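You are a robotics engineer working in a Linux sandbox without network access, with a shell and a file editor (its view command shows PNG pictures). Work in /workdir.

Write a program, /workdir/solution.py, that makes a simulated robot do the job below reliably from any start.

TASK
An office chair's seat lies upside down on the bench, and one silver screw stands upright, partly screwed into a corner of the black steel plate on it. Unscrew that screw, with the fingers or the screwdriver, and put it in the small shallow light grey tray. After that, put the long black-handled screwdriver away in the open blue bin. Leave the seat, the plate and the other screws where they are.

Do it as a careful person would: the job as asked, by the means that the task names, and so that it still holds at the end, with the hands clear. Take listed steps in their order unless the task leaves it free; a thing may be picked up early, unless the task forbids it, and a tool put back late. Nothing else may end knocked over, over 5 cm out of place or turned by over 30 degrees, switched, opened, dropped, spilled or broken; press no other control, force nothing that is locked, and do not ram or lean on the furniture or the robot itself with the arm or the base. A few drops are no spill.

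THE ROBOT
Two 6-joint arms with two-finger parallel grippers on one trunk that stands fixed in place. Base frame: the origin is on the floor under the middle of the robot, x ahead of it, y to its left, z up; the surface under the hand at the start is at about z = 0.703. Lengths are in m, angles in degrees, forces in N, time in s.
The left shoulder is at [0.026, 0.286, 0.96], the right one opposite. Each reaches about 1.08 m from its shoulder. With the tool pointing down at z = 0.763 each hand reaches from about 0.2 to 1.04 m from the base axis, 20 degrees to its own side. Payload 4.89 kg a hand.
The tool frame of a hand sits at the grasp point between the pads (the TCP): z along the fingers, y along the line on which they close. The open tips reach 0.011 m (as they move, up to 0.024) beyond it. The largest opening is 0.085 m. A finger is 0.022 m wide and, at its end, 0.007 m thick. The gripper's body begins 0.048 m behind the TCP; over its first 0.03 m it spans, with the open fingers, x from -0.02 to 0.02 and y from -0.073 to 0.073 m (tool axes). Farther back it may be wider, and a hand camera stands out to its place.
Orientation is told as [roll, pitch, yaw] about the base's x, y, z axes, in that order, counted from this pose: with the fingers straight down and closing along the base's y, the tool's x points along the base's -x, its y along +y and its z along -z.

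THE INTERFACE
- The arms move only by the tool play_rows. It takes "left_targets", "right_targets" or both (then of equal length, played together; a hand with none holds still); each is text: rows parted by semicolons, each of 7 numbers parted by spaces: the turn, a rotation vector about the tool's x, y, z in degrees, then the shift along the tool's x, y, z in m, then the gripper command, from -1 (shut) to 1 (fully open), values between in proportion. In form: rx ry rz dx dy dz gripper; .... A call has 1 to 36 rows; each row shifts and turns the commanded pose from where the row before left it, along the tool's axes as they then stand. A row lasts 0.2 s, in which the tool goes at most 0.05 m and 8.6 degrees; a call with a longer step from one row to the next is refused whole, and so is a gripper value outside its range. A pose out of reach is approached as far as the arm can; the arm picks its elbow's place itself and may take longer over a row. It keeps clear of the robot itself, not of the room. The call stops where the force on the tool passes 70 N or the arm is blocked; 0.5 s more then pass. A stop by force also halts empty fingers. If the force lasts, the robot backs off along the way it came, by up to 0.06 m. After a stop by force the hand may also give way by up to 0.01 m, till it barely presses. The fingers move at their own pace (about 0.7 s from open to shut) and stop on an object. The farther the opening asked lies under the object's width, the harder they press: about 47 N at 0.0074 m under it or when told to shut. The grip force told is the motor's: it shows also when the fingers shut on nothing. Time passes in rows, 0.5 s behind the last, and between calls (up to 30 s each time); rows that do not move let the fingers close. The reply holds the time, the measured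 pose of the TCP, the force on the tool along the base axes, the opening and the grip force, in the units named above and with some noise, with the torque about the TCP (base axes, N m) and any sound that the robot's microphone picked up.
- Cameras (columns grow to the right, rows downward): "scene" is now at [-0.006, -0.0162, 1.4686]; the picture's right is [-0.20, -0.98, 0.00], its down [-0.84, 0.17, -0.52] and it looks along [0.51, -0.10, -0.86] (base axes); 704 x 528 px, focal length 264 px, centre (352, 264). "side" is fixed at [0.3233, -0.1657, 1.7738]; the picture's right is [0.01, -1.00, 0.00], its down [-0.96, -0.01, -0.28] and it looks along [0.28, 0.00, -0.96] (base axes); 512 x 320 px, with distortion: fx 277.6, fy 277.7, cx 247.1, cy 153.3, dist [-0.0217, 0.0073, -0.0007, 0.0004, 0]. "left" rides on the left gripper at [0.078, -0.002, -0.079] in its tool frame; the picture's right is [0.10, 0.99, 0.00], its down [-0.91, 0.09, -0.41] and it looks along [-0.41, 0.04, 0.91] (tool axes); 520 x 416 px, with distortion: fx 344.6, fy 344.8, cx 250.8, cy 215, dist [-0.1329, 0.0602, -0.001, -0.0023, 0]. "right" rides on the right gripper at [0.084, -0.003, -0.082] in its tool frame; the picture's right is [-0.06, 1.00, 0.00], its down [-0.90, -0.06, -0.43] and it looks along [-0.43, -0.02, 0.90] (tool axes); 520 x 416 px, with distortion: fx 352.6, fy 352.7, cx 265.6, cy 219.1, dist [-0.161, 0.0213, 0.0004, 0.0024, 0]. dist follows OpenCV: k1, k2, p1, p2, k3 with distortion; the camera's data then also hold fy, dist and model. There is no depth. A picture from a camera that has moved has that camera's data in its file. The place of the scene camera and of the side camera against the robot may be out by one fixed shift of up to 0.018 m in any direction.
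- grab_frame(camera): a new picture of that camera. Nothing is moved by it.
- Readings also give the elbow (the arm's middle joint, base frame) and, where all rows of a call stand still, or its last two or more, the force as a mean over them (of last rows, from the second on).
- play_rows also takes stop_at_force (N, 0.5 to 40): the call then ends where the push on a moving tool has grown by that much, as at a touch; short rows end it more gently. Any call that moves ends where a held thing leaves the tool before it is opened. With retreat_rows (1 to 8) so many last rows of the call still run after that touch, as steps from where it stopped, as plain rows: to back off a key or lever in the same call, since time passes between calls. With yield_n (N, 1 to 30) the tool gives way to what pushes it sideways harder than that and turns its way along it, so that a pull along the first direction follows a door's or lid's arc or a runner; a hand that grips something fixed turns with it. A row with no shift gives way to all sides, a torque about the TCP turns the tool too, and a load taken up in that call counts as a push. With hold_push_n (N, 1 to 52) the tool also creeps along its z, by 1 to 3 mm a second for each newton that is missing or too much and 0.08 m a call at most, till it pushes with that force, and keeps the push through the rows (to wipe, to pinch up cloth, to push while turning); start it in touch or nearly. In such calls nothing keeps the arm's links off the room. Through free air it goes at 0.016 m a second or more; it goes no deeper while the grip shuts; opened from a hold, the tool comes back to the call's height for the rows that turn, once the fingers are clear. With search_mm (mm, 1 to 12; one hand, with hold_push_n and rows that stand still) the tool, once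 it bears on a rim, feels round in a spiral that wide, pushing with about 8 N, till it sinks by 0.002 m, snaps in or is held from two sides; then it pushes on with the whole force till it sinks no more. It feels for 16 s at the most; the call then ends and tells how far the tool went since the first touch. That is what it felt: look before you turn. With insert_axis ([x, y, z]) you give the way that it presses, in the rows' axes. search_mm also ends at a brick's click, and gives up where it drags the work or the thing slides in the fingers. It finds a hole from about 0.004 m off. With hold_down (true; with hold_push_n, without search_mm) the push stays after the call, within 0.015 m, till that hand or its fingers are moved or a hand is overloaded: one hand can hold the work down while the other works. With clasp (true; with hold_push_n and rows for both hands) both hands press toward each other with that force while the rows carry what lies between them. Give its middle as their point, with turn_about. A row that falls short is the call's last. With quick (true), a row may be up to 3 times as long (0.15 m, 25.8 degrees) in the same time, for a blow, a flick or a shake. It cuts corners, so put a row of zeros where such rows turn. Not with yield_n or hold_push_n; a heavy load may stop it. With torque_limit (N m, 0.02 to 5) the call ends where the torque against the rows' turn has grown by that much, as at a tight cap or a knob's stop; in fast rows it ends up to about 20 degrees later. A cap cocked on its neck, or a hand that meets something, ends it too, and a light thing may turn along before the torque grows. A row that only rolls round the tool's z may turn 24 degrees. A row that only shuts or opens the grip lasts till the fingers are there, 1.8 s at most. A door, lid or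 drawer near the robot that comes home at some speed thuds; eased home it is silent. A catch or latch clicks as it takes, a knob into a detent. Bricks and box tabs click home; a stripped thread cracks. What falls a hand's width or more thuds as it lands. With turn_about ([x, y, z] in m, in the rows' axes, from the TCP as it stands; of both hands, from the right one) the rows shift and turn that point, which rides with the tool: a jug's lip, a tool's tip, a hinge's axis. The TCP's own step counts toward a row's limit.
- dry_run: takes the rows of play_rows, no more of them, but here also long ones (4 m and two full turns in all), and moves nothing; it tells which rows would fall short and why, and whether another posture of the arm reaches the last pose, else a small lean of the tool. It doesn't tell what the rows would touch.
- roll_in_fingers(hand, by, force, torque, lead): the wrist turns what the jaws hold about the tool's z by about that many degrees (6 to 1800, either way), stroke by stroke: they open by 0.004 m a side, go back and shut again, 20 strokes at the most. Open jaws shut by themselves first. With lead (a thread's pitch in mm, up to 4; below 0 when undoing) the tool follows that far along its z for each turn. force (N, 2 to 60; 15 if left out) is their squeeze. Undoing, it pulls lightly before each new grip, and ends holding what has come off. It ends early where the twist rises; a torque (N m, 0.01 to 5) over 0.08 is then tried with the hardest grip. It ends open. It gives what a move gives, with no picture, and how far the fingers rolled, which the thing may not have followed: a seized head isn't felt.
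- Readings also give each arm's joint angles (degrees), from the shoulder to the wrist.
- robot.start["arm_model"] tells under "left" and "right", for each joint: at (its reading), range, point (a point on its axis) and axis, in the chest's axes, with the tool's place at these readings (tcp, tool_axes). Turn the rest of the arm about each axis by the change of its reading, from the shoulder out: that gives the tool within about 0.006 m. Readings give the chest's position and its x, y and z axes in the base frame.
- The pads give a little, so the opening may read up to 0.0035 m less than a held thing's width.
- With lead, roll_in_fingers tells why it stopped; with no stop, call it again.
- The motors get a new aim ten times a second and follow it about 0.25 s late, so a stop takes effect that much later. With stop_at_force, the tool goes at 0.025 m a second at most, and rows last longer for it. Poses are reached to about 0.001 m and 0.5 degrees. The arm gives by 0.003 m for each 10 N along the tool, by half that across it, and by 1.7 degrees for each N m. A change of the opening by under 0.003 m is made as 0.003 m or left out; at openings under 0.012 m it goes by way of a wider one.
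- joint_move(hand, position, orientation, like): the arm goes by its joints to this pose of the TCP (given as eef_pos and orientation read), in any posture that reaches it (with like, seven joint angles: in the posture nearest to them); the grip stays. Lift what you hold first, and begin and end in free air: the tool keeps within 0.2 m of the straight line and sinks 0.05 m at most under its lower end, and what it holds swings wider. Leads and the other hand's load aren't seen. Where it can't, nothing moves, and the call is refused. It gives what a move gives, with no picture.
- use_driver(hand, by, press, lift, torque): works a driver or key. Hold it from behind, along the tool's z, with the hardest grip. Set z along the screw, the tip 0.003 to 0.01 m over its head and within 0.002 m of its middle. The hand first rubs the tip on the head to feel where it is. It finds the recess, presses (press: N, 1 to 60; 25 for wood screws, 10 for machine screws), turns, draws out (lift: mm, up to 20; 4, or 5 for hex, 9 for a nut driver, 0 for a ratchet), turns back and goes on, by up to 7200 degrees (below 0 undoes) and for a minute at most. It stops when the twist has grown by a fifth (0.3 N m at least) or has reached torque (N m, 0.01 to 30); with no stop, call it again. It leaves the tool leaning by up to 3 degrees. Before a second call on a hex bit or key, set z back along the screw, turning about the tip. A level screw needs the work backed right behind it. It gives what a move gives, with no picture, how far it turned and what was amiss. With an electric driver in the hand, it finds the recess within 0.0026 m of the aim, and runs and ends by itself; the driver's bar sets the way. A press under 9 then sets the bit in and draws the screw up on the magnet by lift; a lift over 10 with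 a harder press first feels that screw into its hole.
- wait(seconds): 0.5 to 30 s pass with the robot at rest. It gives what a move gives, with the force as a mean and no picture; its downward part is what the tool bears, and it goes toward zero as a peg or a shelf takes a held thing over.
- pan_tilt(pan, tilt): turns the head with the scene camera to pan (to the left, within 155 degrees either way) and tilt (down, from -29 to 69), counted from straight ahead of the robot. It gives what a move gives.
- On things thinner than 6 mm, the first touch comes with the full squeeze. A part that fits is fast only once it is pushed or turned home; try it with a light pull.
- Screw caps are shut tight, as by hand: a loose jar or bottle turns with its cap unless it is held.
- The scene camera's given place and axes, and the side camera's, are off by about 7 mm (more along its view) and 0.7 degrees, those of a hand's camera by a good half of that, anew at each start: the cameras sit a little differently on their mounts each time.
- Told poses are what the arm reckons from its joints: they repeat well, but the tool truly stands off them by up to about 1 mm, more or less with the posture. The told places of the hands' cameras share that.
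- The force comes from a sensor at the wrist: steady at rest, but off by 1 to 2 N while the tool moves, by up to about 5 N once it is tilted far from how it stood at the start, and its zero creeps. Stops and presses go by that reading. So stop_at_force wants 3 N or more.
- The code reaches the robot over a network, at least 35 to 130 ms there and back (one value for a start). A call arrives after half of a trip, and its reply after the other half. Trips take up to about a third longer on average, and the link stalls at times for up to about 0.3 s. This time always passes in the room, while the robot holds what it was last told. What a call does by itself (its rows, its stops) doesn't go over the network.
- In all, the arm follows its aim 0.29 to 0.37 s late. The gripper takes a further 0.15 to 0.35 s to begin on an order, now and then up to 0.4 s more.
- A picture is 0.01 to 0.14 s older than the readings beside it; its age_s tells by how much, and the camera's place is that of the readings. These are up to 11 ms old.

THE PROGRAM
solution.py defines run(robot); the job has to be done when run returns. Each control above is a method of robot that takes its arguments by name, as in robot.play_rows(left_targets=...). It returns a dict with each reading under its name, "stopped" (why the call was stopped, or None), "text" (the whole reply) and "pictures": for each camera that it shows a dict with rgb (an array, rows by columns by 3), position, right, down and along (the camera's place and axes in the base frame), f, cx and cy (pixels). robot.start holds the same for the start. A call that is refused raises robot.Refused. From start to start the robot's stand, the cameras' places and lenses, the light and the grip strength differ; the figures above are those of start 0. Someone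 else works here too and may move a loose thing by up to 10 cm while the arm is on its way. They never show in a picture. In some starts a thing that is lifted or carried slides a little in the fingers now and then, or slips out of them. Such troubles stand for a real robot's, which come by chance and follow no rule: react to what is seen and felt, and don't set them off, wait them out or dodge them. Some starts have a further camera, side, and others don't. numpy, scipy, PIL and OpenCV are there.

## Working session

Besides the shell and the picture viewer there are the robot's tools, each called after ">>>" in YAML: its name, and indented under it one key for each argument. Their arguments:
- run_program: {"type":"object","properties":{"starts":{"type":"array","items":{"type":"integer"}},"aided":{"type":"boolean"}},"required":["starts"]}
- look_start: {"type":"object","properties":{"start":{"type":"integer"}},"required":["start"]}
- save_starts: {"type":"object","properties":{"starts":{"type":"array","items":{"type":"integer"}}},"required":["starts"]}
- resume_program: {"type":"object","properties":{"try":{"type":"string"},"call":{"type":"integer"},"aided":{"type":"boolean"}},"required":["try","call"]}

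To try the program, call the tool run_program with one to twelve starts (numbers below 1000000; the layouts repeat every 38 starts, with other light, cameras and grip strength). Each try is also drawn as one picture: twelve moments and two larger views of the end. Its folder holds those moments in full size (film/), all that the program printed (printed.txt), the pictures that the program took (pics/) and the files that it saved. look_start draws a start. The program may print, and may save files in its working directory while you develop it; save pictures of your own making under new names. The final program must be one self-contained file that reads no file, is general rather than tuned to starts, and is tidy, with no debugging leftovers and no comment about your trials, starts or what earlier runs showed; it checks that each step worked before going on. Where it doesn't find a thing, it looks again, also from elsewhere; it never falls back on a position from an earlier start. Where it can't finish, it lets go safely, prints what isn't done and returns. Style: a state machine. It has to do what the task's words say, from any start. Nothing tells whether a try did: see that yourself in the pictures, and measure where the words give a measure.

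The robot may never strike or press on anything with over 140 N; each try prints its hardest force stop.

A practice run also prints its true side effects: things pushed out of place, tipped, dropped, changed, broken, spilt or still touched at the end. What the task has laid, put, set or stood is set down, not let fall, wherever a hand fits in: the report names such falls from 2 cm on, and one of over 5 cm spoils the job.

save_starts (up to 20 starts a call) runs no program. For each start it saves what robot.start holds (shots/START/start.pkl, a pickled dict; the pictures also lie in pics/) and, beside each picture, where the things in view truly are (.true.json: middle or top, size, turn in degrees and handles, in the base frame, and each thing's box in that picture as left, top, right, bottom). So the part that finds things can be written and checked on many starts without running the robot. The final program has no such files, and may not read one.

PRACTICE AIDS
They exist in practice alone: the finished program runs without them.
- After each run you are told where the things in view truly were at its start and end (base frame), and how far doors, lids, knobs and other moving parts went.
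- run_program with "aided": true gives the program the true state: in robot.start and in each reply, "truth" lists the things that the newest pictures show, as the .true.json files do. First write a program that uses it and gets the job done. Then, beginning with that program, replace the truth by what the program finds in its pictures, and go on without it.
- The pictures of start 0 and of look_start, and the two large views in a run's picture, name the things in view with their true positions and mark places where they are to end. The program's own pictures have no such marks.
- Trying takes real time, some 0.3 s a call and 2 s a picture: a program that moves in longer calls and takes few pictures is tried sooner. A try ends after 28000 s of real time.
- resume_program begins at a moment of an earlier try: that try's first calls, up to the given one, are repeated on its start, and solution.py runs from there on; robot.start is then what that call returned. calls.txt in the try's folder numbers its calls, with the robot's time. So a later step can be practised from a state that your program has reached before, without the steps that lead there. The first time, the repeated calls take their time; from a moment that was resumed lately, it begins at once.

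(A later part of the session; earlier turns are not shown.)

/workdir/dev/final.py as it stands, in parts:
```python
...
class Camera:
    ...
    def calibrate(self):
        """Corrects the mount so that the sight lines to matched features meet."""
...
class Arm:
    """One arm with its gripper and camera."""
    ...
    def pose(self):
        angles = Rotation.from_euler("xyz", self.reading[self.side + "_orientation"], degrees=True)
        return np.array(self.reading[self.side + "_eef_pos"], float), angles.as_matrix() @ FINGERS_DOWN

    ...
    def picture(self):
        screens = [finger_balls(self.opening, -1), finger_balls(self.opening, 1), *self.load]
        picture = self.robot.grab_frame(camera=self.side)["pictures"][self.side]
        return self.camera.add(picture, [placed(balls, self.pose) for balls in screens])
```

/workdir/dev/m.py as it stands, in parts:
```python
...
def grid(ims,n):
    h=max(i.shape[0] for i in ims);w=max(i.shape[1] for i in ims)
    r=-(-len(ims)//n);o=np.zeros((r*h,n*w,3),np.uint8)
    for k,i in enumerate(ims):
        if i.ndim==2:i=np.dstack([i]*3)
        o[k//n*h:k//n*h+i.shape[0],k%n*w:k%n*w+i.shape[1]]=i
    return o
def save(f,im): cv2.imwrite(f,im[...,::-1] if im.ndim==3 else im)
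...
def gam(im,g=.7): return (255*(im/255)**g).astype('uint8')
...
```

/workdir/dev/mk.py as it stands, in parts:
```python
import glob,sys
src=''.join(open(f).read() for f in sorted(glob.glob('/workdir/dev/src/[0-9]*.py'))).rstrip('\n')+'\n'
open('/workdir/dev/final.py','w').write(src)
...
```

>>> run_program:
  starts: [152,153,154,155,156,157,158,159,160,161,162,163]
  aided: true

```text
start 152: the program ran to its end; ended at 50 s after 40 calls; force stops 0; side effects: none; picture: runs/009_start152/film.png
truly, at the start (base frame, m): long cross-head screwdriver middle [0.888, 0.012, 0.791], turned 175.0 degrees; blue parts bin middle [0.452, -0.129, 0.762], turned -87.0 degrees; castor wheel middle [0.631, -0.414, 0.745], turned to -0.0 degrees (shut 0.0, open 360.0); castor wheel middle [0.737, -0.418, 0.745], turned to -0.0 degrees (shut 0.0, open 360.0); chair castor middle [0.64, -0.395, 0.727], turned -33.0 degrees; chair castor middle [0.732, -0.397, 0.727], turned 7.0 degrees; castor wheel middle [0.63, -0.415, 0.712], turned to 0.1 degrees (shut 0.0, open 360.0); castor wheel middle [0.739, -0.419, 0.712], turned to 0.1 degrees (shut 0.0, open 360.0); sponge middle [0.598, -0.51, 0.719]; machine screw middle [0.676, -0.255, 0.712], turned -18.0 degrees; castor wheel middle [0.895, -0.47, 0.806], turned to 0.0 degrees (shut 0.0, open 360.0); machine screw middle [0.713, -0.258, 0.712], turned -16.0 degrees; screw tray middle [0.701, -0.23, 0.714], turned -77.0 degrees; mobile phone middle [0.576, 0.22, 0.707], turned 8.0 degrees; chair castor middle [0.912, -0.467, 0.785], turned -93.0 degrees; machine screw middle [0.685, -0.202, 0.712], turned -136.0 degrees
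truly, at the end (base frame, m): front right screw hole middle [0.886, 0.084, 0.75], turned -77.0 degrees; long cross-head screwdriver middle [0.888, 0.012, 0.791], turned 175.0 degrees; blue parts bin middle [0.452, -0.129, 0.762], turned -87.0 degrees; tilt tension knob middle [0.924, 0.145, 0.862], turned to 0.0 degrees (shut 0.0, open 720.0); machine screw middle [0.886, 0.084, 0.788], turned -77.0 degrees; tilt housing middle [0.967, 0.155, 0.808], turned to -0.0 degrees (shut 0.0, open 10.0); chair tilt mechanism middle [0.986, 0.159, 0.798], turned -77.0 degrees; gas lift middle [1.01, 0.165, 0.912], turned -93.0 degrees; chair seat middle [0.981, 0.157, 0.746], turned -77.0 degrees; machine screw middle [0.943, 0.236, 0.783], turned 92.0 degrees; seat height lever middle [1.052, -0.04, 0.823], turned to -0.0 degrees (shut 0.0, open 9.0); gas lift outer tube middle [1.01, 0.165, 1.094], slid to -0.0 (shut 0.0, open 0.1); machine screw middle [0.717, -0.208, 0.712], turned 19.0 degrees; mobile phone middle [0.576, 0.22, 0.707], turned 8.0 degrees; machine screw middle [0.685, -0.202, 0.712], turned -136.0 degrees; scrubbing brush middle [0.483, -0.657, 0.745], turned -132.0 degrees
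truly, parts that move: castor wheel turns from 0 (shut) to 360 (open) degrees: -0 at the start, -0 to -0 on the way, -0 at the end; castor wheel turns from 0 (shut) to 360 (open) degrees: -0 at the start, -0 to -0 on the way, -0 at the end; castor wheel turns from 0 (shut) to 360 (open) degrees: 0.1 at the start, 0.1 to 0.1 on the way, 0.1 at the end; castor wheel turns from 0 (shut) to 360 (open) degrees: 0.1 at the start, 0.1 to 0.1 on the way, 0.1 at the end; castor wheel turns from 0 (shut) to 360 (open) degrees: 0 at the start, 0 to 0 on the way, 0 at the end; gas lift outer tube slides from 0 (shut) to 100 (open) mm: -0 at the start, -0 to -0 on the way, -0 at the end; tilt tension knob turns from 0 (shut) to 720 (open) degrees: 0 at the start, 0 to 0 on the way, 0 at the end; tilt housing turns from 0 (shut) to 10 (open) degrees: -0 at the start, -0 to -0 on the way, -0 at the end
ok

start 153: the program ran to its end; ended at 51 s after 40 calls; force stops 0; side effects: none; picture: runs/009_start153/film.png
truly, at the start (base frame, m): long cross-head screwdriver middle [0.848, 0.15, 0.792], turned -176.0 degrees; blue parts bin middle [0.443, -0.035, 0.765], turned -98.0 degrees; tilt tension knob middle [0.879, 0.264, 0.863], turned to 0.0 degrees (shut 0.0, open 720.0); gas lift outer tube middle [0.963, 0.292, 1.096], slid to -0.0 (shut 0.0, open 0.1); mobile phone middle [0.547, 0.29, 0.709], turned 32.0 degrees; machine screw middle [0.848, 0.2, 0.79], turned -72.0 degrees; gas lift middle [0.963, 0.292, 0.914], turned -88.0 degrees; tilt housing middle [0.921, 0.278, 0.81], turned to -0.0 degrees (shut 0.0, open 10.0); castor wheel middle [0.64, -0.319, 0.746], turned to -0.0 degrees (shut 0.0, open 360.0); machine screw middle [0.89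, 0.356, 0.784], turned 98.0 degrees; chair castor middle [0.647, -0.3, 0.729], turned -28.0 degrees; machine screw middle [0.67, -0.154, 0.713], turned -17.0 degrees; chair tilt mechanism middle [0.94, 0.284, 0.799], turned -72.0 degrees; sponge middle [0.551, -0.378, 0.721]; castor wheel middle [0.64, -0.321, 0.713], turned to 0.1 degrees (shut 0.0, open 360.0); machine screw middle [0.677, -0.1, 0.713], turned -134.0 degrees
truly, at the end (base frame, m): front right screw hole middle [0.848, 0.2, 0.752], turned -72.0 degrees; long cross-head screwdriver middle [0.848, 0.15, 0.792], turned -176.0 degrees; blue parts bin middle [0.443, -0.035, 0.765], turned -98.0 degrees; machine screw middle [0.848, 0.2, 0.79], turned -72.0 degrees; tilt tension knob middle [0.879, 0.264, 0.863], turned to 0.0 degrees (shut 0.0, open 720.0); tilt housing middle [0.921, 0.278, 0.81], turned to -0.0 degrees (shut 0.0, open 10.0); chair tilt mechanism middle [0.94, 0.284, 0.799], turned -72.0 degrees; gas lift middle [0.963, 0.292, 0.914], turned -88.0 degrees; chair seat middle [0.935, 0.282, 0.748], turned -72.0 degrees; machine screw middle [0.89, 0.356, 0.784], turned 98.0 degrees; seat height lever middle [1.024, 0.092, 0.825], turned to -0.0 degrees (shut 0.0, open 9.0); gas lift outer tube middle [0.963, 0.292, 1.096], slid to -0.0 (shut 0.0, open 0.1); mobile phone middle [0.547, 0.29, 0.709], turned 32.0 degrees; machine screw middle [0.71, -0.106, 0.713], turned 21.0 degrees; machine screw middle [0.677, -0.1, 0.713], turned -134.0 degrees; screw tray middle [0.695, -0.128, 0.715], turned -75.0 degrees
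truly, parts that move: tilt tension knob turns from 0 (shut) to 720 (open) degrees: 0 at the start, 0 to 0 on the way, 0 at the end; gas lift outer tube slides from 0 (shut) to 100 (open) mm: -0 at the start, -0 to -0 on the way, -0 at the end; tilt housing turns from 0 (shut) to 10 (open) degrees: -0 at the start, -0 to -0 on the way, -0 at the end; castor wheel turns from 0 (shut) to 360 (open) degrees: -0 at the start, -0 to -0 on the way, -0 at the end; castor wheel turns from 0 (shut) to 360 (open) degrees: 0.1 at the start, 0.1 to 0.1 on the way, 0.1 at the end; castor wheel turns from 0 (shut) to 360 (open) degrees: 0 at the start, 0 to 0 on the way, 0 at the end; castor wheel turns from 0 (shut) to 360 (open) degrees: 0 at the start, 0 to 0 on the way, 0 at the end; seat height lever turns from 0 (shut) to 9 (open) degrees: -0 at the start, -0 to -0 on the way, -0 at the end
ok

start 154: the program ran to its end; ended at 49 s after 40 calls; force stops 0; side effects: none; picture: runs/009_start154/film.png
truly, at the start (base frame, m): long cross-head screwdriver middle [0.852, 0.073, 0.789], turned 176.0 degrees; blue parts bin middle [0.44, -0.036, 0.765], turned -105.0 degrees; tilt tension knob middle [0.895, 0.193, 0.86], turned to 0.0 degrees (shut 0.0, open 720.0); gas lift outer tube middle [0.981, 0.212, 1.092], slid to -0.0 (shut 0.0, open 0.1); gas lift middle [0.981, 0.212, 0.91], turned -93.0 degrees; machine screw middle [0.857, 0.132, 0.786], turned -77.0 degrees; machine screw middle [0.914, 0.283, 0.781], turned 93.0 degrees; mobile phone middle [0.551, 0.204, 0.705], turned -17.0 degrees; tilt housing middle [0.938, 0.203, 0.806], turned to -0.0 degrees (shut 0.0, open 10.0); chair tilt mechanism middle [0.957, 0.207, 0.796], turned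 -77.0 degrees; chair seat middle [0.952, 0.205, 0.744], turned -77.0 degrees; castor wheel middle [0.603, -0.366, 0.743], turned to -0.0 degrees (shut 0.0, open 360.0); chair castor middle [0.612, -0.347, 0.725], turned -33.0 degrees; left-hand loop armrest middle [0.647, 0.626, 0.758], turned 109.0 degrees
truly, at the end (base frame, m): front right screw hole middle [0.857, 0.132, 0.748], turned -77.0 degrees; long cross-head screwdriver middle [0.852, 0.073, 0.789], turned 176.0 degrees; blue parts bin middle [0.44, -0.036, 0.765], turned -105.0 degrees; machine screw middle [0.857, 0.132, 0.786], turned -77.0 degrees; tilt tension knob middle [0.895, 0.193, 0.86], turned to 0.0 degrees (shut 0.0, open 720.0); tilt housing middle [0.938, 0.203, 0.806], turned to -0.0 degrees (shut 0.0, open 10.0); chair tilt mechanism middle [0.957, 0.207, 0.796], turned -77.0 degrees; gas lift middle [0.981, 0.212, 0.91], turned -93.0 degrees; chair seat middle [0.952, 0.205, 0.744], turned -77.0 degrees; machine screw middle [0.914, 0.283, 0.781], turned 93.0 degrees; seat height lever middle [1.023, 0.008, 0.821], turned to -0.0 degrees (shut 0.0, open 9.0); gas lift outer tube middle [0.981, 0.212, 1.092], slid to -0.0 (shut 0.0, open 0.1); mobile phone middle [0.551, 0.204, 0.705], turned -17.0 degrees; machine screw middle [0.702, -0.148, 0.71], turned 8.0 degrees; machine screw middle [0.671, -0.135, 0.71], turned -147.0 degrees; screw tray middle [0.682, -0.166, 0.712], turned -88.0 degrees
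truly, parts that move: tilt tension knob turns from 0 (shut) to 720 (open) degrees: 0 at the start, 0 to 0 on the way, 0 at the end; gas lift outer tube slides from 0 (shut) to 100 (open) mm: -0 at the start, -0 to -0 on the way, -0 at the end; tilt housing turns from 0 (shut) to 10 (open) degrees: -0 at the start, -0 to -0 on the way, -0 at the end; castor wheel turns from 0 (shut) to 360 (open) degrees: -0 at the start, -0 to -0 on the way, 0 at the end; castor wheel turns from 0 (shut) to 360 (open) degrees: 0 at the start, 0 to 0 on the way, 0 at the end; castor wheel turns from 0 (shut) to 360 (open) degrees: 0 at the start, 0 to 0 on the way, 0 at the end; seat height lever turns from 0 (shut) to 9 (open) degrees: -0 at the start, -0 to -0 on the way, -0 at the end; castor wheel turns from 0 (shut) to 360 (open) degrees: -0 at the start, -0 to -0 on the way, -0 at the end
ok

start 155: the program ran to its end; ended at 51 s after 40 calls; force stops 0; side effects: none; picture: runs/009_start155/film.png
truly, at the start (base frame, m): long cross-head screwdriver middle [0.924, 0.049, 0.779], turned -27.0 degrees; blue parts bin middle [0.488, -0.059, 0.756], turned -93.0 degrees; castor wheel middle [0.666, -0.371, 0.732], turned to -0.0 degrees (shut 0.0, open 360.0); chair castor middle [0.675, -0.353, 0.715], turned -36.0 degrees; castor wheel middle [0.772, -0.38, 0.732], turned to -0.0 degrees (shut 0.0, open 360.0); mobile phone middle [0.64, 0.248, 0.695], turned 51.0 degrees; castor wheel middle [0.665, -0.373, 0.699], turned to 0.1 degrees (shut 0.0, open 360.0); chair castor middle [0.767, -0.359, 0.715], turned 4.0 degrees; machine screw middle [0.723, -0.198, 0.699], turned -33.0 degrees; machine screw middle [0.758, -0.21, 0.699], turned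 -30.0 degrees; castor wheel middle [0.773, -0.382, 0.699], turned to 0.1 degrees (shut 0.0, open 360.0); screw tray middle [0.754, -0.18, 0.702], turned -92.0 degrees; machine screw middle [0.745, -0.148, 0.699], turned -150.0 degrees
truly, at the end (base frame, m): front right screw hole middle [0.942, 0.115, 0.738], turned -80.0 degrees; long cross-head screwdriver middle [0.924, 0.049, 0.779], turned -27.0 degrees; blue parts bin middle [0.488, -0.059, 0.756], turned -93.0 degrees; machine screw middle [0.942, 0.115, 0.776], turned -80.0 degrees; tilt tension knob middle [0.982, 0.174, 0.85], turned to 0.0 degrees (shut 0.0, open 720.0); tilt housing middle [1.026, 0.182, 0.796], turned to -0.0 degrees (shut 0.0, open 10.0); chair tilt mechanism middle [1.045, 0.186, 0.785], turned -80.0 degrees; gas lift middle [1.069, 0.19, 0.9], turned -96.0 degrees; chair seat middle [1.04, 0.184, 0.734], turned -80.0 degrees; machine screw middle [1.005, 0.264, 0.77], turned 90.0 degrees; seat height lever middle [1.102, -0.016, 0.811], turned to -0.0 degrees (shut 0.0, open 9.0); gas lift outer tube middle [1.069, 0.19, 1.082], slid to -0.0 (shut 0.0, open 0.1); machine screw middle [0.774, -0.163, 0.699], turned 5.0 degrees; mobile phone middle [0.64, 0.248, 0.695], turned 51.0 degrees; machine screw middle [0.745, -0.148, 0.699], turned -150.0 degrees; screw tray middle [0.754, -0.18, 0.702], turned -92.0 degrees
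truly, parts that move: castor wheel turns from 0 (shut) to 360 (open) degrees: -0 at the start, -0 to -0 on the way, -0 at the end; castor wheel turns from 0 (shut) to 360 (open) degrees: -0 at the start, -0 to -0 on the way, -0 at the end; castor wheel turns from 0 (shut) to 360 (open) degrees: 0.1 at the start, 0.1 to 0.1 on the way, 0.1 at the end; castor wheel turns from 0 (shut) to 360 (open) degrees: 0.1 at the start, 0.1 to 0.1 on the way, 0.1 at the end; castor wheel turns from 0 (shut) to 360 (open) degrees: 0 at the start, 0 to 0 on the way, 0 at the end; gas lift outer tube slides from 0 (shut) to 100 (open) mm: -0 at the start, -0 to -0 on the way, -0 at the end; tilt tension knob turns from 0 (shut) to 720 (open) degrees: 0 at the start, 0 to 0 on the way, 0 at the end; tilt housing turns from 0 (shut) to 10 (open) degrees: -0 at the start, -0 to -0 on the way, -0 at the end
ok

start 156: the program ran to its end; ended at 50 s after 40 calls; force stops 0; side effects: none; picture: runs/009_start156/film.png
truly, at the start (base frame, m): long cross-head screwdriver middle [0.87, 0.226, 0.792], turned 1.0 degrees; blue parts bin middle [0.447, 0.033, 0.769], turned -102.0 degrees; tilt tension knob middle [0.879, 0.345, 0.863], turned to 0.0 degrees (shut 0.0, open 720.0); gas lift outer tube middle [0.961, 0.378, 1.095], slid to -0.0 (shut 0.0, open 0.1); castor wheel middle [0.679, -0.254, 0.746], turned to -0.0 degrees (shut 0.0, open 360.0); chair castor middle [0.685, -0.234, 0.728], turned -24.0 degrees; castor wheel middle [0.679, -0.256, 0.713], turned to 0.1 degrees (shut 0.0, open 360.0); sponge middle [0.606, -0.321, 0.72]; machine screw middle [0.852, 0.279, 0.789], turned -68.0 degrees; castor wheel middle [0.785, -0.241, 0.746],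 turned to -0.0 degrees (shut 0.0, open 360.0); gas lift middle [0.961, 0.378, 0.913], turned -84.0 degrees; chair castor middle [0.777, -0.221, 0.728], turned 16.0 degrees; machine screw middle [0.709, -0.089, 0.713], turned -23.0 degrees; mobile phone middle [0.529, 0.364, 0.709], turned 4.0 degrees; tilt housing middle [0.92, 0.361, 0.809], turned to -0.0 degrees (shut 0.0, open 10.0); castor wheel middle [0.787, -0.242, 0.713], turned to 0.1 degrees (shut 0.0, open 360.0)
truly, at the end (base frame, m): front right screw hole middle [0.852, 0.279, 0.751], turned -68.0 degrees; long cross-head screwdriver middle [0.87, 0.226, 0.792], turned 1.0 degrees; blue parts bin middle [0.447, 0.033, 0.769], turned -102.0 degrees; machine screw middle [0.852, 0.279, 0.789], turned -68.0 degrees; tilt tension knob middle [0.879, 0.345, 0.863], turned to 0.0 degrees (shut 0.0, open 720.0); tilt housing middle [0.92, 0.361, 0.809], turned to -0.0 degrees (shut 0.0, open 10.0); chair tilt mechanism middle [0.938, 0.369, 0.799], turned -68.0 degrees; gas lift middle [0.961, 0.378, 0.913], turned -84.0 degrees; chair seat middle [0.933, 0.366, 0.747], turned -68.0 degrees; machine screw middle [0.883, 0.437, 0.784], turned 102.0 degrees; seat height lever middle [1.035, 0.183, 0.824], turned to -0.0 degrees (shut 0.0, open 9.0); gas lift outer tube middle [0.961, 0.378, 1.095], slid to -0.0 (shut 0.0, open 0.1); machine screw middle [0.753, -0.046, 0.713], turned 15.0 degrees; mobile phone middle [0.529, 0.364, 0.709], turned 4.0 degrees; machine screw middle [0.722, -0.037, 0.713], turned -140.0 degrees; screw tray middle [0.736, -0.066, 0.715], turned -82.0 degrees
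truly, parts that move: tilt tension knob turns from 0 (shut) to 720 (open) degrees: 0 at the start, 0 to 0 on the way, 0 at the end; gas lift outer tube slides from 0 (shut) to 100 (open) mm: -0 at the start, -0 to -0 on the way, -0 at the end; castor wheel turns from 0 (shut) to 360 (open) degrees: -0 at the start, -0 to -0 on the way, -0 at the end; castor wheel turns from 0 (shut) to 360 (open) degrees: 0.1 at the start, 0.1 to 0.1 on the way, 0.1 at the end; castor wheel turns from 0 (shut) to 360 (open) degrees: -0 at the start, -0 to -0 on the way, -0 at the end; tilt housing turns from 0 (shut) to 10 (open) degrees: -0 at the start, -0 to -0 on the way, -0 at the end; castor wheel turns from 0 (shut) to 360 (open) degrees: 0.1 at the start, 0.1 to 0.1 on the way, 0.1 at the end; castor wheel turns from 0 (shut) to 360 (open) degrees: 0 at the start, 0 to 0 on the way, 0 at the end
ok

start 157: the program ran to its end; ended at 53 s after 40 calls; force stops 0; side effects: none; picture: runs/009_start157/film.png
truly, at the start (base frame, m): long cross-head screwdriver middle [0.848, 0.183, 0.78], turned -27.0 degrees; blue parts bin middle [0.445, 0.037, 0.754], turned -74.0 degrees; gas lift outer tube middle [0.962, 0.337, 1.083], slid to -0.0 (shut 0.0, open 0.1); castor wheel middle [0.64, -0.275, 0.734], turned to -0.0 degrees (shut 0.0, open 360.0); tilt tension knob middle [0.879, 0.309, 0.851], turned to 0.0 degrees (shut 0.0, open 720.0); chair castor middle [0.647, -0.255, 0.716], turned -28.0 degrees; machine screw middle [0.68, -0.11, 0.701], turned -29.0 degrees; machine screw middle [0.698, -0.059, 0.701], turned -146.0 degrees; machine screw middle [0.716, -0.119, 0.701], turned -26.0 degrees; screw tray middle [0.709, -0.089, 0.703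], turned -88.0 degrees; castor wheel middle [0.64, -0.277, 0.701], turned to 0.1 degrees (shut 0.0, open 360.0); machine screw middle [0.847, 0.245, 0.777], turned -72.0 degrees; mobile phone middle [0.55, 0.345, 0.696], turned 176.0 degrees; machine screw middle [0.729, -0.072, 0.701], turned 9.0 degrees; castor wheel middle [0.747, -0.269, 0.734], turned to -0.0 degrees (shut 0.0, open 360.0)
truly, at the end (base frame, m): front right screw hole middle [0.847, 0.245, 0.739], turned -72.0 degrees; long cross-head screwdriver middle [0.848, 0.183, 0.78], turned -27.0 degrees; blue parts bin middle [0.445, 0.037, 0.754], turned -74.0 degrees; machine screw middle [0.847, 0.245, 0.777], turned -72.0 degrees; tilt tension knob middle [0.879, 0.309, 0.851], turned to 0.0 degrees (shut 0.0, open 720.0); tilt housing middle [0.92, 0.323, 0.797], turned to -0.0 degrees (shut 0.0, open 10.0); chair tilt mechanism middle [0.939, 0.329, 0.787], turned -72.0 degrees; gas lift middle [0.962, 0.337, 0.901], turned -88.0 degrees; chair seat middle [0.934, 0.327, 0.735], turned -72.0 degrees; machine screw middle [0.889, 0.401, 0.772], turned 98.0 degrees; seat height lever middle [1.024, 0.138, 0.812], turned to -0.0 degrees (shut 0.0, open 9.0); gas lift outer tube middle [0.962, 0.337, 1.083], slid to -0.0 (shut 0.0, open 0.1); mobile phone middle [0.55, 0.345, 0.696], turned 176.0 degrees; machine screw middle [0.729, -0.072, 0.701], turned 9.0 degrees; machine screw middle [0.698, -0.059, 0.701], turned -146.0 degrees; screw tray middle [0.709, -0.089, 0.703], turned -88.0 degrees
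truly, parts that move: gas lift outer tube slides from 0 (shut) to 100 (open) mm: -0 at the start, -0 to -0 on the way, -0 at the end; castor wheel turns from 0 (shut) to 360 (open) degrees: -0 at the start, -0 to -0 on the way, -0 at the end; tilt tension knob turns from 0 (shut) to 720 (open) degrees: 0 at the start, 0 to 0 on the way, 0 at the end; castor wheel turns from 0 (shut) to 360 (open) degrees: 0.1 at the start, 0.1 to 0.1 on the way, 0.1 at the end; castor wheel turns from 0 (shut) to 360 (open) degrees: -0 at the start, -0 to -0 on the way, -0 at the end; castor wheel turns from 0 (shut) to 360 (open) degrees: 0 at the start, 0 to 0 on the way, 0 at the end; castor wheel turns from 0 (shut) to 360 (open) degrees: 0 at the start, 0 to 0 on the way, 0 at the end; tilt housing turns from 0 (shut) to 10 (open) degrees: -0 at the start, -0 to -0 on the way, -0 at the end
ok

start 158: the program ran to its end; ended at 51 s after 40 calls; force stops 0; side effects: none; picture: runs/009_start158/film.png
truly, at the start (base frame, m): long cross-head screwdriver middle [0.922, 0.097, 0.787], turned 170.0 degrees; blue parts bin middle [0.496, -0.024, 0.765], turned -114.0 degrees; castor wheel middle [0.664, -0.352, 0.74], turned to -0.0 degrees (shut 0.0, open 360.0); mobile phone middle [0.646, 0.194, 0.703], turned 51.0 degrees
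truly, at the end (base frame, m): front right screw hole middle [0.932, 0.139, 0.746], turned -79.0 degrees; long cross-head screwdriver middle [0.922, 0.097, 0.787], turned 170.0 degrees; blue parts bin middle [0.496, -0.024, 0.765], turned -114.0 degrees; machine screw middle [0.932, 0.139, 0.784], turned -79.0 degrees; tilt tension knob middle [0.971, 0.199, 0.858], turned to 0.0 degrees (shut 0.0, open 720.0); tilt housing middle [1.014, 0.208, 0.804], turned to -0.0 degrees (shut 0.0, open 10.0); chair tilt mechanism middle [1.034, 0.212, 0.793], turned -79.0 degrees; gas lift middle [1.057, 0.217, 0.908], turned -95.0 degrees; chair seat middle [1.028, 0.21, 0.742], turned -79.0 degrees; machine screw middle [0.992, 0.289, 0.779], turned 91.0 degrees; seat height lever middle [1.094, 0.012, 0.819], turned to -0.0 degrees (shut 0.0, open 9.0); gas lift outer tube middle [1.057, 0.217, 1.09], slid to -0.0 (shut 0.0, open 0.1); mobile phone middle [0.646, 0.194, 0.703], turned 51.0 degrees; machine screw middle [0.762, -0.158, 0.708], turned 14.0 degrees; machine screw middle [0.73, -0.148, 0.708], turned -141.0 degrees; scrubbing brush middle [0.504, -0.578, 0.741], turned -114.0 degrees
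truly, parts that move: castor wheel turns from 0 (shut) to 360 (open) degrees: -0 at the start, -0 to -0 on the way, -0 at the end; gas lift outer tube slides from 0 (shut) to 100 (open) mm: -0 at the start, -0 to -0 on the way, -0 at the end; tilt tension knob turns from 0 (shut) to 720 (open) degrees: 0 at the start, 0 to 0 on the way, 0 at the end; tilt housing turns from 0 (shut) to 10 (open) degrees: -0 at the start, -0 to -0 on the way, -0 at the end; seat height lever turns from 0 (shut) to 9 (open) degrees: -0 at the start, -0 to -0 on the way, -0 at the end; castor wheel turns from 0 (shut) to 360 (open) degrees: -0 at the start, -0 to -0 on the way, -0 at the end; castor wheel turns from 0 (shut) to 360 (open) degrees: 0.1 at the start, 0.1 to 0.1 on the way, 0.1 at the end; castor wheel turns from 0 (shut) to 360 (open) degrees: -0 at the start, -0 to -0 on the way, -0 at the end
ok

start 159: the program ran to its end; ended at 53 s after 40 calls; force stops 0; side effects: none; picture: runs/009_start159/film.png
truly, at the start (base frame, m): long cross-head screwdriver middle [0.875, 0.093, 0.786], turned 4.0 degrees; blue parts bin middle [0.463, -0.058, 0.765], turned -94.0 degrees; castor wheel middle [0.638, -0.345, 0.74], turned to -0.0 degrees (shut 0.0, open 360.0); castor wheel middle [0.745, -0.346, 0.74], turned to -0.0 degrees (shut 0.0, open 360.0); chair castor middle [0.646, -0.325, 0.722], turned -32.0 degrees; chair castor middle [0.739, -0.326, 0.722], turned 8.0 degrees; castor wheel middle [0.638, -0.347, 0.707], turned to 0.1 degrees (shut 0.0, open 360.0); castor wheel middle [0.904, -0.394, 0.801], turned to 0.0 degrees (shut 0.0, open 360.0); castor wheel middle [0.746, -0.348, 0.707], turned to 0.1 degrees (shut 0.0, open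 360.0); flat washer middle [0.765, -0.312, 0.699], turned -128.0 degrees; machine screw middle [0.704, -0.188, 0.707], turned -40.0 degrees; chair castor middle [0.92, -0.392, 0.78], turned -92.0 degrees; machine screw middle [0.671, -0.17, 0.707], turned -43.0 degrees; sponge middle [0.531, -0.436, 0.714]; castor wheel middle [0.937, -0.396, 0.801], turned to 0.0 degrees (shut 0.0, open 360.0); mobile phone middle [0.561, 0.247, 0.702], turned -9.0 degrees
truly, at the end (base frame, m): front right screw hole middle [0.882, 0.159, 0.745], turned -76.0 degrees; long cross-head screwdriver middle [0.875, 0.093, 0.786], turned 4.0 degrees; blue parts bin middle [0.463, -0.058, 0.765], turned -94.0 degrees; tilt tension knob middle [0.918, 0.221, 0.857], turned to 0.0 degrees (shut 0.0, open 720.0); machine screw middle [0.882, 0.159, 0.783], turned -76.0 degrees; tilt housing middle [0.961, 0.231, 0.804], turned to -0.0 degrees (shut 0.0, open 10.0); chair tilt mechanism middle [0.98, 0.236, 0.793], turned -76.0 degrees; gas lift middle [1.003, 0.242, 0.907], turned -92.0 degrees; chair seat middle [0.975, 0.234, 0.741], turned -76.0 degrees; machine screw middle [0.935, 0.312, 0.778], turned 94.0 degrees; seat height lever middle [1.05, 0.039, 0.818], turned to -0.0 degrees (shut 0.0, open 9.0); gas lift outer tube middle [1.003, 0.242, 1.089], slid to -0.0 (shut 0.0, open 0.1); mobile phone middle [0.561, 0.247, 0.702], turned -9.0 degrees; machine screw middle [0.727, -0.144, 0.707], turned -5.0 degrees; machine screw middle [0.701, -0.125, 0.707], turned -160.0 degrees; scrubbing brush middle [0.485, -0.613, 0.74], turned -143.0 degrees
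truly, parts that move: castor wheel turns from 0 (shut) to 360 (open) degrees: -0 at the start, -0 to -0 on the way, -0 at the end; castor wheel turns from 0 (shut) to 360 (open) degrees: -0 at the start, -0 to -0 on the way, -0 at the end; castor wheel turns from 0 (shut) to 360 (open) degrees: 0.1 at the start, 0.1 to 0.1 on the way, 0.1 at the end; castor wheel turns from 0 (shut) to 360 (open) degrees: 0 at the start, 0 to 0 on the way, 0 at the end; castor wheel turns from 0 (shut) to 360 (open) degrees: 0.1 at the start, 0.1 to 0.1 on the way, 0.1 at the end; castor wheel turns from 0 (shut) to 360 (open) degrees: 0 at the start, 0 to 0 on the way, 0 at the end; castor wheel turns from 0 (shut) to 360 (open) degrees: 0 at the start, 0 to 0 on the way, 0 at the end; gas lift outer tube slides from 0 (shut) to 100 (open) mm: -0 at the start, -0 to -0 on the way, -0 at the end
ok

start 160: the program ran to its end; ended at 50 s after 40 calls; force stops 0; side effects: none; picture: runs/009_start160/film.png
truly, at the start (base frame, m): long cross-head screwdriver middle [0.869, 0.031, 0.787], turned -30.0 degrees; blue parts bin middle [0.444, -0.056, 0.765], turned -91.0 degrees; tilt tension knob middle [0.91, 0.178, 0.858], turned to 0.0 degrees (shut 0.0, open 720.0); gas lift outer tube middle [0.996, 0.196, 1.09], slid to -0.0 (shut 0.0, open 0.1); mobile phone middle [0.562, 0.233, 0.703], turned -24.0 degrees; castor wheel middle [0.604, -0.373, 0.741], turned to -0.0 degrees (shut 0.0, open 360.0); machine screw middle [0.66, -0.223, 0.708], turned -28.0 degrees; gas lift middle [0.996, 0.196, 0.908], turned -95.0 degrees; machine screw middle [0.677, -0.172, 0.708], turned -145.0 degrees; chair castor middle [0.613, -0.354, 0.723], turned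 -35.0 degrees; machine screw middle [0.931, 0.268, 0.779], turned 91.0 degrees; screw tray middle [0.689, -0.202, 0.71], turned -87.0 degrees; machine screw middle [0.696, -0.232, 0.708], turned -25.0 degrees; machine screw middle [0.708, -0.184, 0.708], turned 10.0 degrees; tilt housing middle [0.953, 0.187, 0.805], turned to -0.0 degrees (shut 0.0, open 10.0); castor wheel middle [0.603, -0.375, 0.708], turned to 0.1 degrees (shut 0.0, open 360.0)
truly, at the end (base frame, m): front right screw hole middle [0.871, 0.118, 0.746], turned -79.0 degrees; long cross-head screwdriver middle [0.869, 0.031, 0.787], turned -30.0 degrees; blue parts bin middle [0.444, -0.056, 0.765], turned -91.0 degrees; machine screw middle [0.871, 0.118, 0.784], turned -79.0 degrees; tilt tension knob middle [0.91, 0.178, 0.858], turned to 0.0 degrees (shut 0.0, open 720.0); tilt housing middle [0.953, 0.187, 0.805], turned to -0.0 degrees (shut 0.0, open 10.0); chair tilt mechanism middle [0.973, 0.191, 0.794], turned -79.0 degrees; gas lift middle [0.996, 0.196, 0.908], turned -95.0 degrees; chair seat middle [0.967, 0.189, 0.742], turned -79.0 degrees; machine screw middle [0.931, 0.268, 0.779], turned 91.0 degrees; seat height lever middle [1.033, -0.009, 0.819], turned to -0.0 degrees (shut 0.0, open 9.0); gas lift outer tube middle [0.996, 0.196, 1.09], slid to -0.0 (shut 0.0, open 0.1); mobile phone middle [0.562, 0.233, 0.703], turned -24.0 degrees; machine screw middle [0.708, -0.184, 0.708], turned 10.0 degrees; machine screw middle [0.677, -0.172, 0.708], turned -145.0 degrees; scrubbing brush middle [0.467, -0.619, 0.741], turned -46.0 degrees
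truly, parts that move: tilt tension knob turns from 0 (shut) to 720 (open) degrees: 0 at the start, 0 to 0 on the way, 0 at the end; gas lift outer tube slides from 0 (shut) to 100 (open) mm: -0 at the start, -0 to -0 on the way, -0 at the end; castor wheel turns from 0 (shut) to 360 (open) degrees: -0 at the start, -0 to -0 on the way, -0 at the end; tilt housing turns from 0 (shut) to 10 (open) degrees: -0 at the start, -0 to -0 on the way, -0 at the end; castor wheel turns from 0 (shut) to 360 (open) degrees: 0.1 at the start, 0.1 to 0.1 on the way, 0.1 at the end; castor wheel turns from 0 (shut) to 360 (open) degrees: 0 at the start, 0 to 0 on the way, 0 at the end; castor wheel turns from 0 (shut) to 360 (open) degrees: 0 at the start, 0 to 0 on the way, 0 at the end; seat height lever turns from 0 (shut) to 9 (open) degrees: -0 at the start, -0 to -0 on the way, -0 at the end
ok

start 161: the program ran to its end; ended at 49 s after 40 calls; force stops 0; side effects: none; picture: runs/009_start161/film.png
truly, at the start (base frame, m): long cross-head screwdriver middle [0.946, 0.056, 0.797], turned 175.0 degrees; blue parts bin middle [0.499, -0.086, 0.773], turned -79.0 degrees; mobile phone middle [0.688, 0.163, 0.713], turned -17.0 degrees; castor wheel middle [0.683, -0.382, 0.75], turned to -0.0 degrees (shut 0.0, open 360.0)
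truly, at the end (base frame, m): front right screw hole middle [0.957, 0.106, 0.756], turned -79.0 degrees; long cross-head screwdriver middle [0.946, 0.056, 0.797], turned 175.0 degrees; blue parts bin middle [0.499, -0.086, 0.773], turned -79.0 degrees; machine screw middle [0.957, 0.106, 0.794], turned -79.0 degrees; tilt tension knob middle [0.997, 0.165, 0.868], turned to 0.0 degrees (shut 0.0, open 720.0); tilt housing middle [1.04, 0.174, 0.814], turned to -0.0 degrees (shut 0.0, open 10.0); chair tilt mechanism middle [1.06, 0.177, 0.803], turned -79.0 degrees; gas lift middle [1.083, 0.182, 0.918], turned -95.0 degrees; chair seat middle [1.054, 0.176, 0.752], turned -79.0 degrees; machine screw middle [1.019, 0.255, 0.788], turned 90.0 degrees; seat height lever middle [1.118, -0.024, 0.829], turned to -0.0 degrees (shut 0.0, open 9.0); gas lift outer tube middle [1.083, 0.182, 1.1], slid to -0.0 (shut 0.0, open 0.1); mobile phone middle [0.688, 0.163, 0.713], turned -17.0 degrees; machine screw middle [0.78, -0.185, 0.717], turned 9.0 degrees; machine screw middle [0.75, -0.173, 0.717], turned -146.0 degrees; screw tray middle [0.761, -0.203, 0.72], turned -88.0 degrees
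truly, parts that move: castor wheel turns from 0 (shut) to 360 (open) degrees: -0 at the start, -0 to -0 on the way, 0 at the end; gas lift outer tube slides from 0 (shut) to 100 (open) mm: -0 at the start, -0 to -0 on the way, -0 at the end; tilt tension knob turns from 0 (shut) to 720 (open) degrees: 0 at the start, 0 to 0 on the way, 0 at the end; tilt housing turns from 0 (shut) to 10 (open) degrees: -0 at the start, -0 to -0 on the way, -0 at the end; seat height lever turns from 0 (shut) to 9 (open) degrees: -0 at the start, -0 to -0 on the way, -0 at the end; castor wheel turns from 0 (shut) to 360 (open) degrees: -0 at the start, -0 to -0 on the way, -0 at the end; castor wheel turns from 0 (shut) to 360 (open) degrees: 0.1 at the start, 0.1 to 0.1 on the way, 0.1 at the end; castor wheel turns from 0 (shut) to 360 (open) degrees: 0 at the start, 0 to 0 on the way, 0 at the end
ok

start 162: the program ran to its end; ended at 50 s after 40 calls; force stops 0; side effects: none; picture: runs/009_start162/film.png
truly, at the start (base frame, m): long cross-head screwdriver middle [0.876, 0.148, 0.78], turned -155.0 degrees; blue parts bin middle [0.453, -0.047, 0.75], turned -104.0 degrees; castor wheel middle [0.649, -0.308, 0.733], turned to -0.0 degrees (shut 0.0, open 360.0); castor wheel middle [0.756, -0.302, 0.733], turned to -0.0 degrees (shut 0.0, open 360.0); chair castor middle [0.656, -0.289, 0.716], turned -28.0 degrees; chair castor middle [0.749, -0.283, 0.716], turned 12.0 degrees; machine screw middle [0.673, -0.144, 0.701], turned -18.0 degrees; castor wheel middle [0.649, -0.31, 0.7], turned to 0.1 degrees (shut 0.0, open 360.0); machine screw middle [0.71, -0.147, 0.701], turned -16.0 degrees; screw tray middle [0.698, -0.119, 0.703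], turned -77.0 degrees; castor wheel middle [0.757, -0.304, 0.7], turned to 0.1 degrees (shut 0.0, open 360.0); machine screw middle [0.682, -0.091, 0.701], turned -136.0 degrees; machine screw middle [0.714, -0.098, 0.701], turned 19.0 degrees; flat washer middle [0.785, -0.273, 0.692], turned -87.0 degrees; castor wheel middle [0.918, -0.339, 0.795], turned to 0.0 degrees (shut 0.0, open 360.0); sponge middle [0.551, -0.383, 0.708]
truly, at the end (base frame, m): front right screw hole middle [0.856, 0.211, 0.739], turned -72.0 degrees; long cross-head screwdriver middle [0.876, 0.148, 0.78], turned -155.0 degrees; blue parts bin middle [0.453, -0.047, 0.75], turned -104.0 degrees; machine screw middle [0.856, 0.211, 0.777], turned -72.0 degrees; tilt tension knob middle [0.888, 0.276, 0.851], turned to 0.0 degrees (shut 0.0, open 720.0); tilt housing middle [0.929, 0.289, 0.797], turned to -0.0 degrees (shut 0.0, open 10.0); chair tilt mechanism middle [0.948, 0.296, 0.786], turned -72.0 degrees; gas lift middle [0.971, 0.303, 0.901], turned -88.0 degrees; chair seat middle [0.943, 0.293, 0.735], turned -72.0 degrees; machine screw middle [0.898, 0.368, 0.772], turned 98.0 degrees; seat height lever middle [1.033, 0.104, 0.812], turned to -0.0 degrees (shut 0.0, open 9.0); gas lift outer tube middle [0.971, 0.303, 1.083], slid to -0.0 (shut 0.0, open 0.1); mobile phone middle [0.546, 0.264, 0.696], turned -19.0 degrees; machine screw middle [0.714, -0.098, 0.701], turned 19.0 degrees; machine screw middle [0.682, -0.091, 0.701], turned -136.0 degrees; screw tray middle [0.698, -0.119, 0.703], turned -77.0 degrees
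truly, parts that move: castor wheel turns from 0 (shut) to 360 (open) degrees: -0 at the start, -0 to -0 on the way, -0 at the end; castor wheel turns from 0 (shut) to 360 (open) degrees: -0 at the start, -0 to -0 on the way, -0 at the end; castor wheel turns from 0 (shut) to 360 (open) degrees: 0.1 at the start, 0.1 to 0.1 on the way, 0.1 at the end; castor wheel turns from 0 (shut) to 360 (open) degrees: 0.1 at the start, 0.1 to 0.1 on the way, 0.1 at the end; castor wheel turns from 0 (shut) to 360 (open) degrees: 0 at the start, 0 to 0 on the way, 0 at the end; gas lift outer tube slides from 0 (shut) to 100 (open) mm: -0 at the start, -0 to -0 on the way, -0 at the end; tilt tension knob turns from 0 (shut) to 720 (open) degrees: 0 at the start, 0 to 0 on the way, 0 at the end; tilt housing turns from 0 (shut) to 10 (open) degrees: -0 at the start, -0 to -0 on the way, -0 at the end
ok

start 163: the program ran to its end; ended at 49 s after 40 calls; force stops 0; side effects: none; picture: runs/009_start163/film.png
truly, at the start (base frame, m): long cross-head screwdriver middle [0.901, 0.195, 0.796], turned -170.0 degrees; blue parts bin middle [0.458, -0.006, 0.769], turned -106.0 degrees; castor wheel middle [0.676, -0.264, 0.75], turned to -0.0 degrees (shut 0.0, open 360.0); chair castor middle [0.683, -0.244, 0.732], turned -27.0 degrees; mobile phone middle [0.599, 0.311, 0.712], turned 14.0 degrees; castor wheel middle [0.783, -0.256, 0.75], turned to -0.0 degrees (shut 0.0, open 360.0); castor wheel middle [0.676, -0.266, 0.717], turned to 0.1 degrees (shut 0.0, open 360.0); sponge middle [0.606, -0.335, 0.724]; chair castor middle [0.775, -0.237, 0.732], turned 13.0 degrees; castor wheel middle [0.784, -0.258, 0.717], turned to 0.1 degrees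 (shut 0.0, open 360.0); machine screw middle [0.709, -0.102, 0.717], turned -8.0 degrees; machine screw middle [0.746, -0.098, 0.717], turned -5.0 degrees; screw tray middle [0.729, -0.072, 0.719], turned -67.0 degrees; castor wheel middle [0.946, -0.291, 0.811], turned to 0.0 degrees (shut 0.0, open 360.0); machine screw middle [0.708, -0.048, 0.717], turned -125.0 degrees; machine screw middle [0.741, -0.049, 0.717], turned 30.0 degrees
truly, at the end (base frame, m): front right screw hole middle [0.875, 0.259, 0.755], turned -71.0 degrees; long cross-head screwdriver middle [0.901, 0.195, 0.796], turned -170.0 degrees; blue parts bin middle [0.458, -0.006, 0.769], turned -106.0 degrees; machine screw middle [0.875, 0.259, 0.793], turned -71.0 degrees; tilt tension knob middle [0.906, 0.323, 0.867], turned to 0.0 degrees (shut 0.0, open 720.0); tilt housing middle [0.948, 0.338, 0.813], turned to -0.0 degrees (shut 0.0, open 10.0); chair tilt mechanism middle [0.966, 0.344, 0.803], turned -71.0 degrees; gas lift middle [0.989, 0.352, 0.917], turned -87.0 degrees; chair seat middle [0.961, 0.342, 0.751], turned -71.0 degrees; machine screw middle [0.915, 0.415, 0.788], turned 99.0 degrees; seat height lever middle [1.053, 0.154, 0.828], turned to -0.0 degrees (shut 0.0, open 9.0); gas lift outer tube middle [0.989, 0.352, 1.099], slid to -0.0 (shut 0.0, open 0.1); mobile phone middle [0.599, 0.311, 0.712], turned 14.0 degrees; machine screw middle [0.741, -0.049, 0.717], turned 30.0 degrees; machine screw middle [0.708, -0.048, 0.717], turned -125.0 degrees; screw tray middle [0.729, -0.072, 0.719], turned -67.0 degrees
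truly, parts that move: castor wheel turns from 0 (shut) to 360 (open) degrees: -0 at the start, -0 to -0 on the way, -0 at the end; castor wheel turns from 0 (shut) to 360 (open) degrees: -0 at the start, -0 to -0 on the way, -0 at the end; castor wheel turns from 0 (shut) to 360 (open) degrees: 0.1 at the start, 0.1 to 0.1 on the way, 0.1 at the end; castor wheel turns from 0 (shut) to 360 (open) degrees: 0.1 at the start, 0.1 to 0.1 on the way, 0.1 at the end; castor wheel turns from 0 (shut) to 360 (open) degrees: 0 at the start, 0 to 0 on the way, 0 at the end; tilt tension knob turns from 0 (shut) to 720 (open) degrees: 0 at the start, 0 to 0 on the way, 0 at the end; castor wheel turns from 0 (shut) to 360 (open) degrees: 0 at the start, 0 to 0 on the way, 0 at the end; castor wheel turns from 0 (shut) to 360 (open) degrees: 0 at the start, 0 to 0 on the way, 0 at the end
ok
```

```bash
cd /workdir/dev && cat > rd.py <<'EOF'
import glob,pickle,sys,time
sys.path.insert(0,'/workdir/dev')
from m import grid,save,lab,gam
import final
from final import *
def recs(pat='*'): return sorted(glob.glob(f'/workdir/runs/{pat}_start*/rec.pkl'))
def name(f): return f.split('/')[-2].replace('start','')
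def show(im,g=.7): return gam(np.nan_to_num(im).clip(0,255),g)
class Stub:
    def __init__(s,start): s.start=start
    def grab_frame(s,camera): return s.next
def load(f,n=99,side='left',cal=True):
    log=pickle.load(open(f,'rb'));r=Stub(log[0][2]);a=Arm(r,side);T=list(r.start.get('truth',[]))
    for i,(nm,k,x) in enumerate(log[1:]):
        T=list(x.get('truth',[]))+T
        if nm=='grab_frame':
            if k['camera']==side and len(a.camera.views)<n: r.next=x;v=a.picture();v.T=T;v.pose=a.pose;v.call=i+1;v.opening=a.opening
        elif side+'_eef_pos' in x: a.reading=x
    if cal: a.camera.calibrate()
    return a,T
def tf(T,n,c=lambda x:True): return next((x for x in T if n in x['name'] and c(x)),None)
EOF
head -12 ../runs/009_start161/out.txt; python -c "
from rd import *
a,T=load(recs('009')[9]);save('../v/a.png',cv2.resize(grid([show(v.rgb) for v in a.camera.views],5),None,fx=.75,fy=.75,interpolation=cv2.INTER_AREA))
for f in recs('009'):
    t=time.time();a,T=load(f,7);t=time.time()-t;b,_=load(f);z=a.camera.cloud[:,2]-tf(T,'parts bin')['foot_top_z'][0]
    print(name(f),((a.camera.mount-b.camera.mount)*[1e3,1e3,1e3,1,1,1]).round(2),len(z),(abs(z)<.004).sum(),(abs(z-.075)<.004).sum(),'%.1f'%t,a.camera.views[0].lens[0,0])
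"
```

```text
[0.7015 0.3425 1.1007] [0.7017 0.3419 1.101 ] [-6.4, 14.0, 0.0, 83.2, 106.4, 86.5, -21.0]
[0.7215 0.0775 1.1007] [0.7215 0.0775 1.1016] [18.8, 29.7, 0.0, 60.8, 98.9, 95.5, 33.2]
[0.8062 0.0579 1.0781] [0.806  0.0578 1.0784] [18.1, 51.6, 0.0, 24.9, 78.2, 95.0, 83.2]
[ 0.7084 -0.09    1.1041] [ 0.7078 -0.0903  1.1054] [28.7, 50.7, 0.0, 22.5, 75.4, 89.5, 58.6]
[ 0.6003 -0.1535  1.1425] [ 0.601  -0.153   1.1437] [36.8, 46.8, 0.0, 22.9, 69.5, 90.0, 12.1]
[ 0.5066 -0.1158  1.1753] [ 0.5067 -0.1151  1.1756] [36.1, 31.5, 0.0, 43.6, 69.4, 81.5, 55.7]
[0.48   0.1031 1.1753] [0.4806 0.1032 1.1754] [22.8, 8.7, 0.0, 73.9, 72.8, 91.0, -7.5]
[ 0.5036 -0.0391  1.0507] [ 0.5036 -0.039   1.0505] [32.7, 20.5, 0.0, 78.4, 95.4, 87.1, 43.9]
[ 0.5731 -0.0178  1.0301] [ 0.5734 -0.0179  1.0299] [21.7, 30.7, 0.0, 66.5, 81.1, 69.9, 49.7]
[ 0.5615 -0.1389  1.038 ] [ 0.5612 -0.1391  1.0379] [35.6, 45.9, 0.0, 38.3, 70.0, 83.1, 25.7]
[ 0.7284 -0.1712  0.9351] [ 0.728  -0.1713  0.9349] [32.8, 66.4, 0.0, 17.1, 84.2, 89.8, -12.0]
[ 0.7126 -0.2105  0.9344] [ 0.7128 -0.2108  0.9344] [35.3, 67.1, 0.0, 16.6, 87.5, 89.3, 60.1]
009_152 [-0.38  0.75 -0.47 -0.03 -0.04 -0.03] 229 33 141 0.4 319.2
009_153 [ 0.1   1.69 -1.95 -0.09  0.02  0.04] 472 66 304 0.5 336.3
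009_154 [-0.08  0.38  0.48 -0.08 -0.02 -0.02] 341 31 241 0.4 313.3
009_155 [ 0.54  1.21 -0.8  -0.09  0.03 -0.  ] 311 36 196 0.5 357.3
009_156 [ 0.56 -0.27  0.5  -0.01  0.02 -0.01] 287 52 131 0.5 332.6
009_157 [ 0.44 -0.06 -0.41  0.08  0.04  0.04] 439 92 251 0.5 329.4
009_158 [ 0.68  0.65 -0.54 -0.05  0.05  0.01] 533 147 246 0.5 317.7
009_159 [-0.31 -0.08  0.16  0.03 -0.02 -0.  ] 358 37 232 0.5 336.9
009_160 [-0.66 -0.29  0.88 -0.01 -0.09 -0.05] 346 35 204 0.5 358.5
009_161 [ 0.69 -0.01 -0.17 -0.03  0.08 -0.01] 357 50 174 0.4 360.1
009_162 [ 0.11 -0.09 -0.09  0.01  0.01 -0.02] 474 76 290 0.5 334.8
009_163 [ 0.1  -0.08 -0.65  0.06  0.02 -0.01] 363 81 185 0.5 340.2
```

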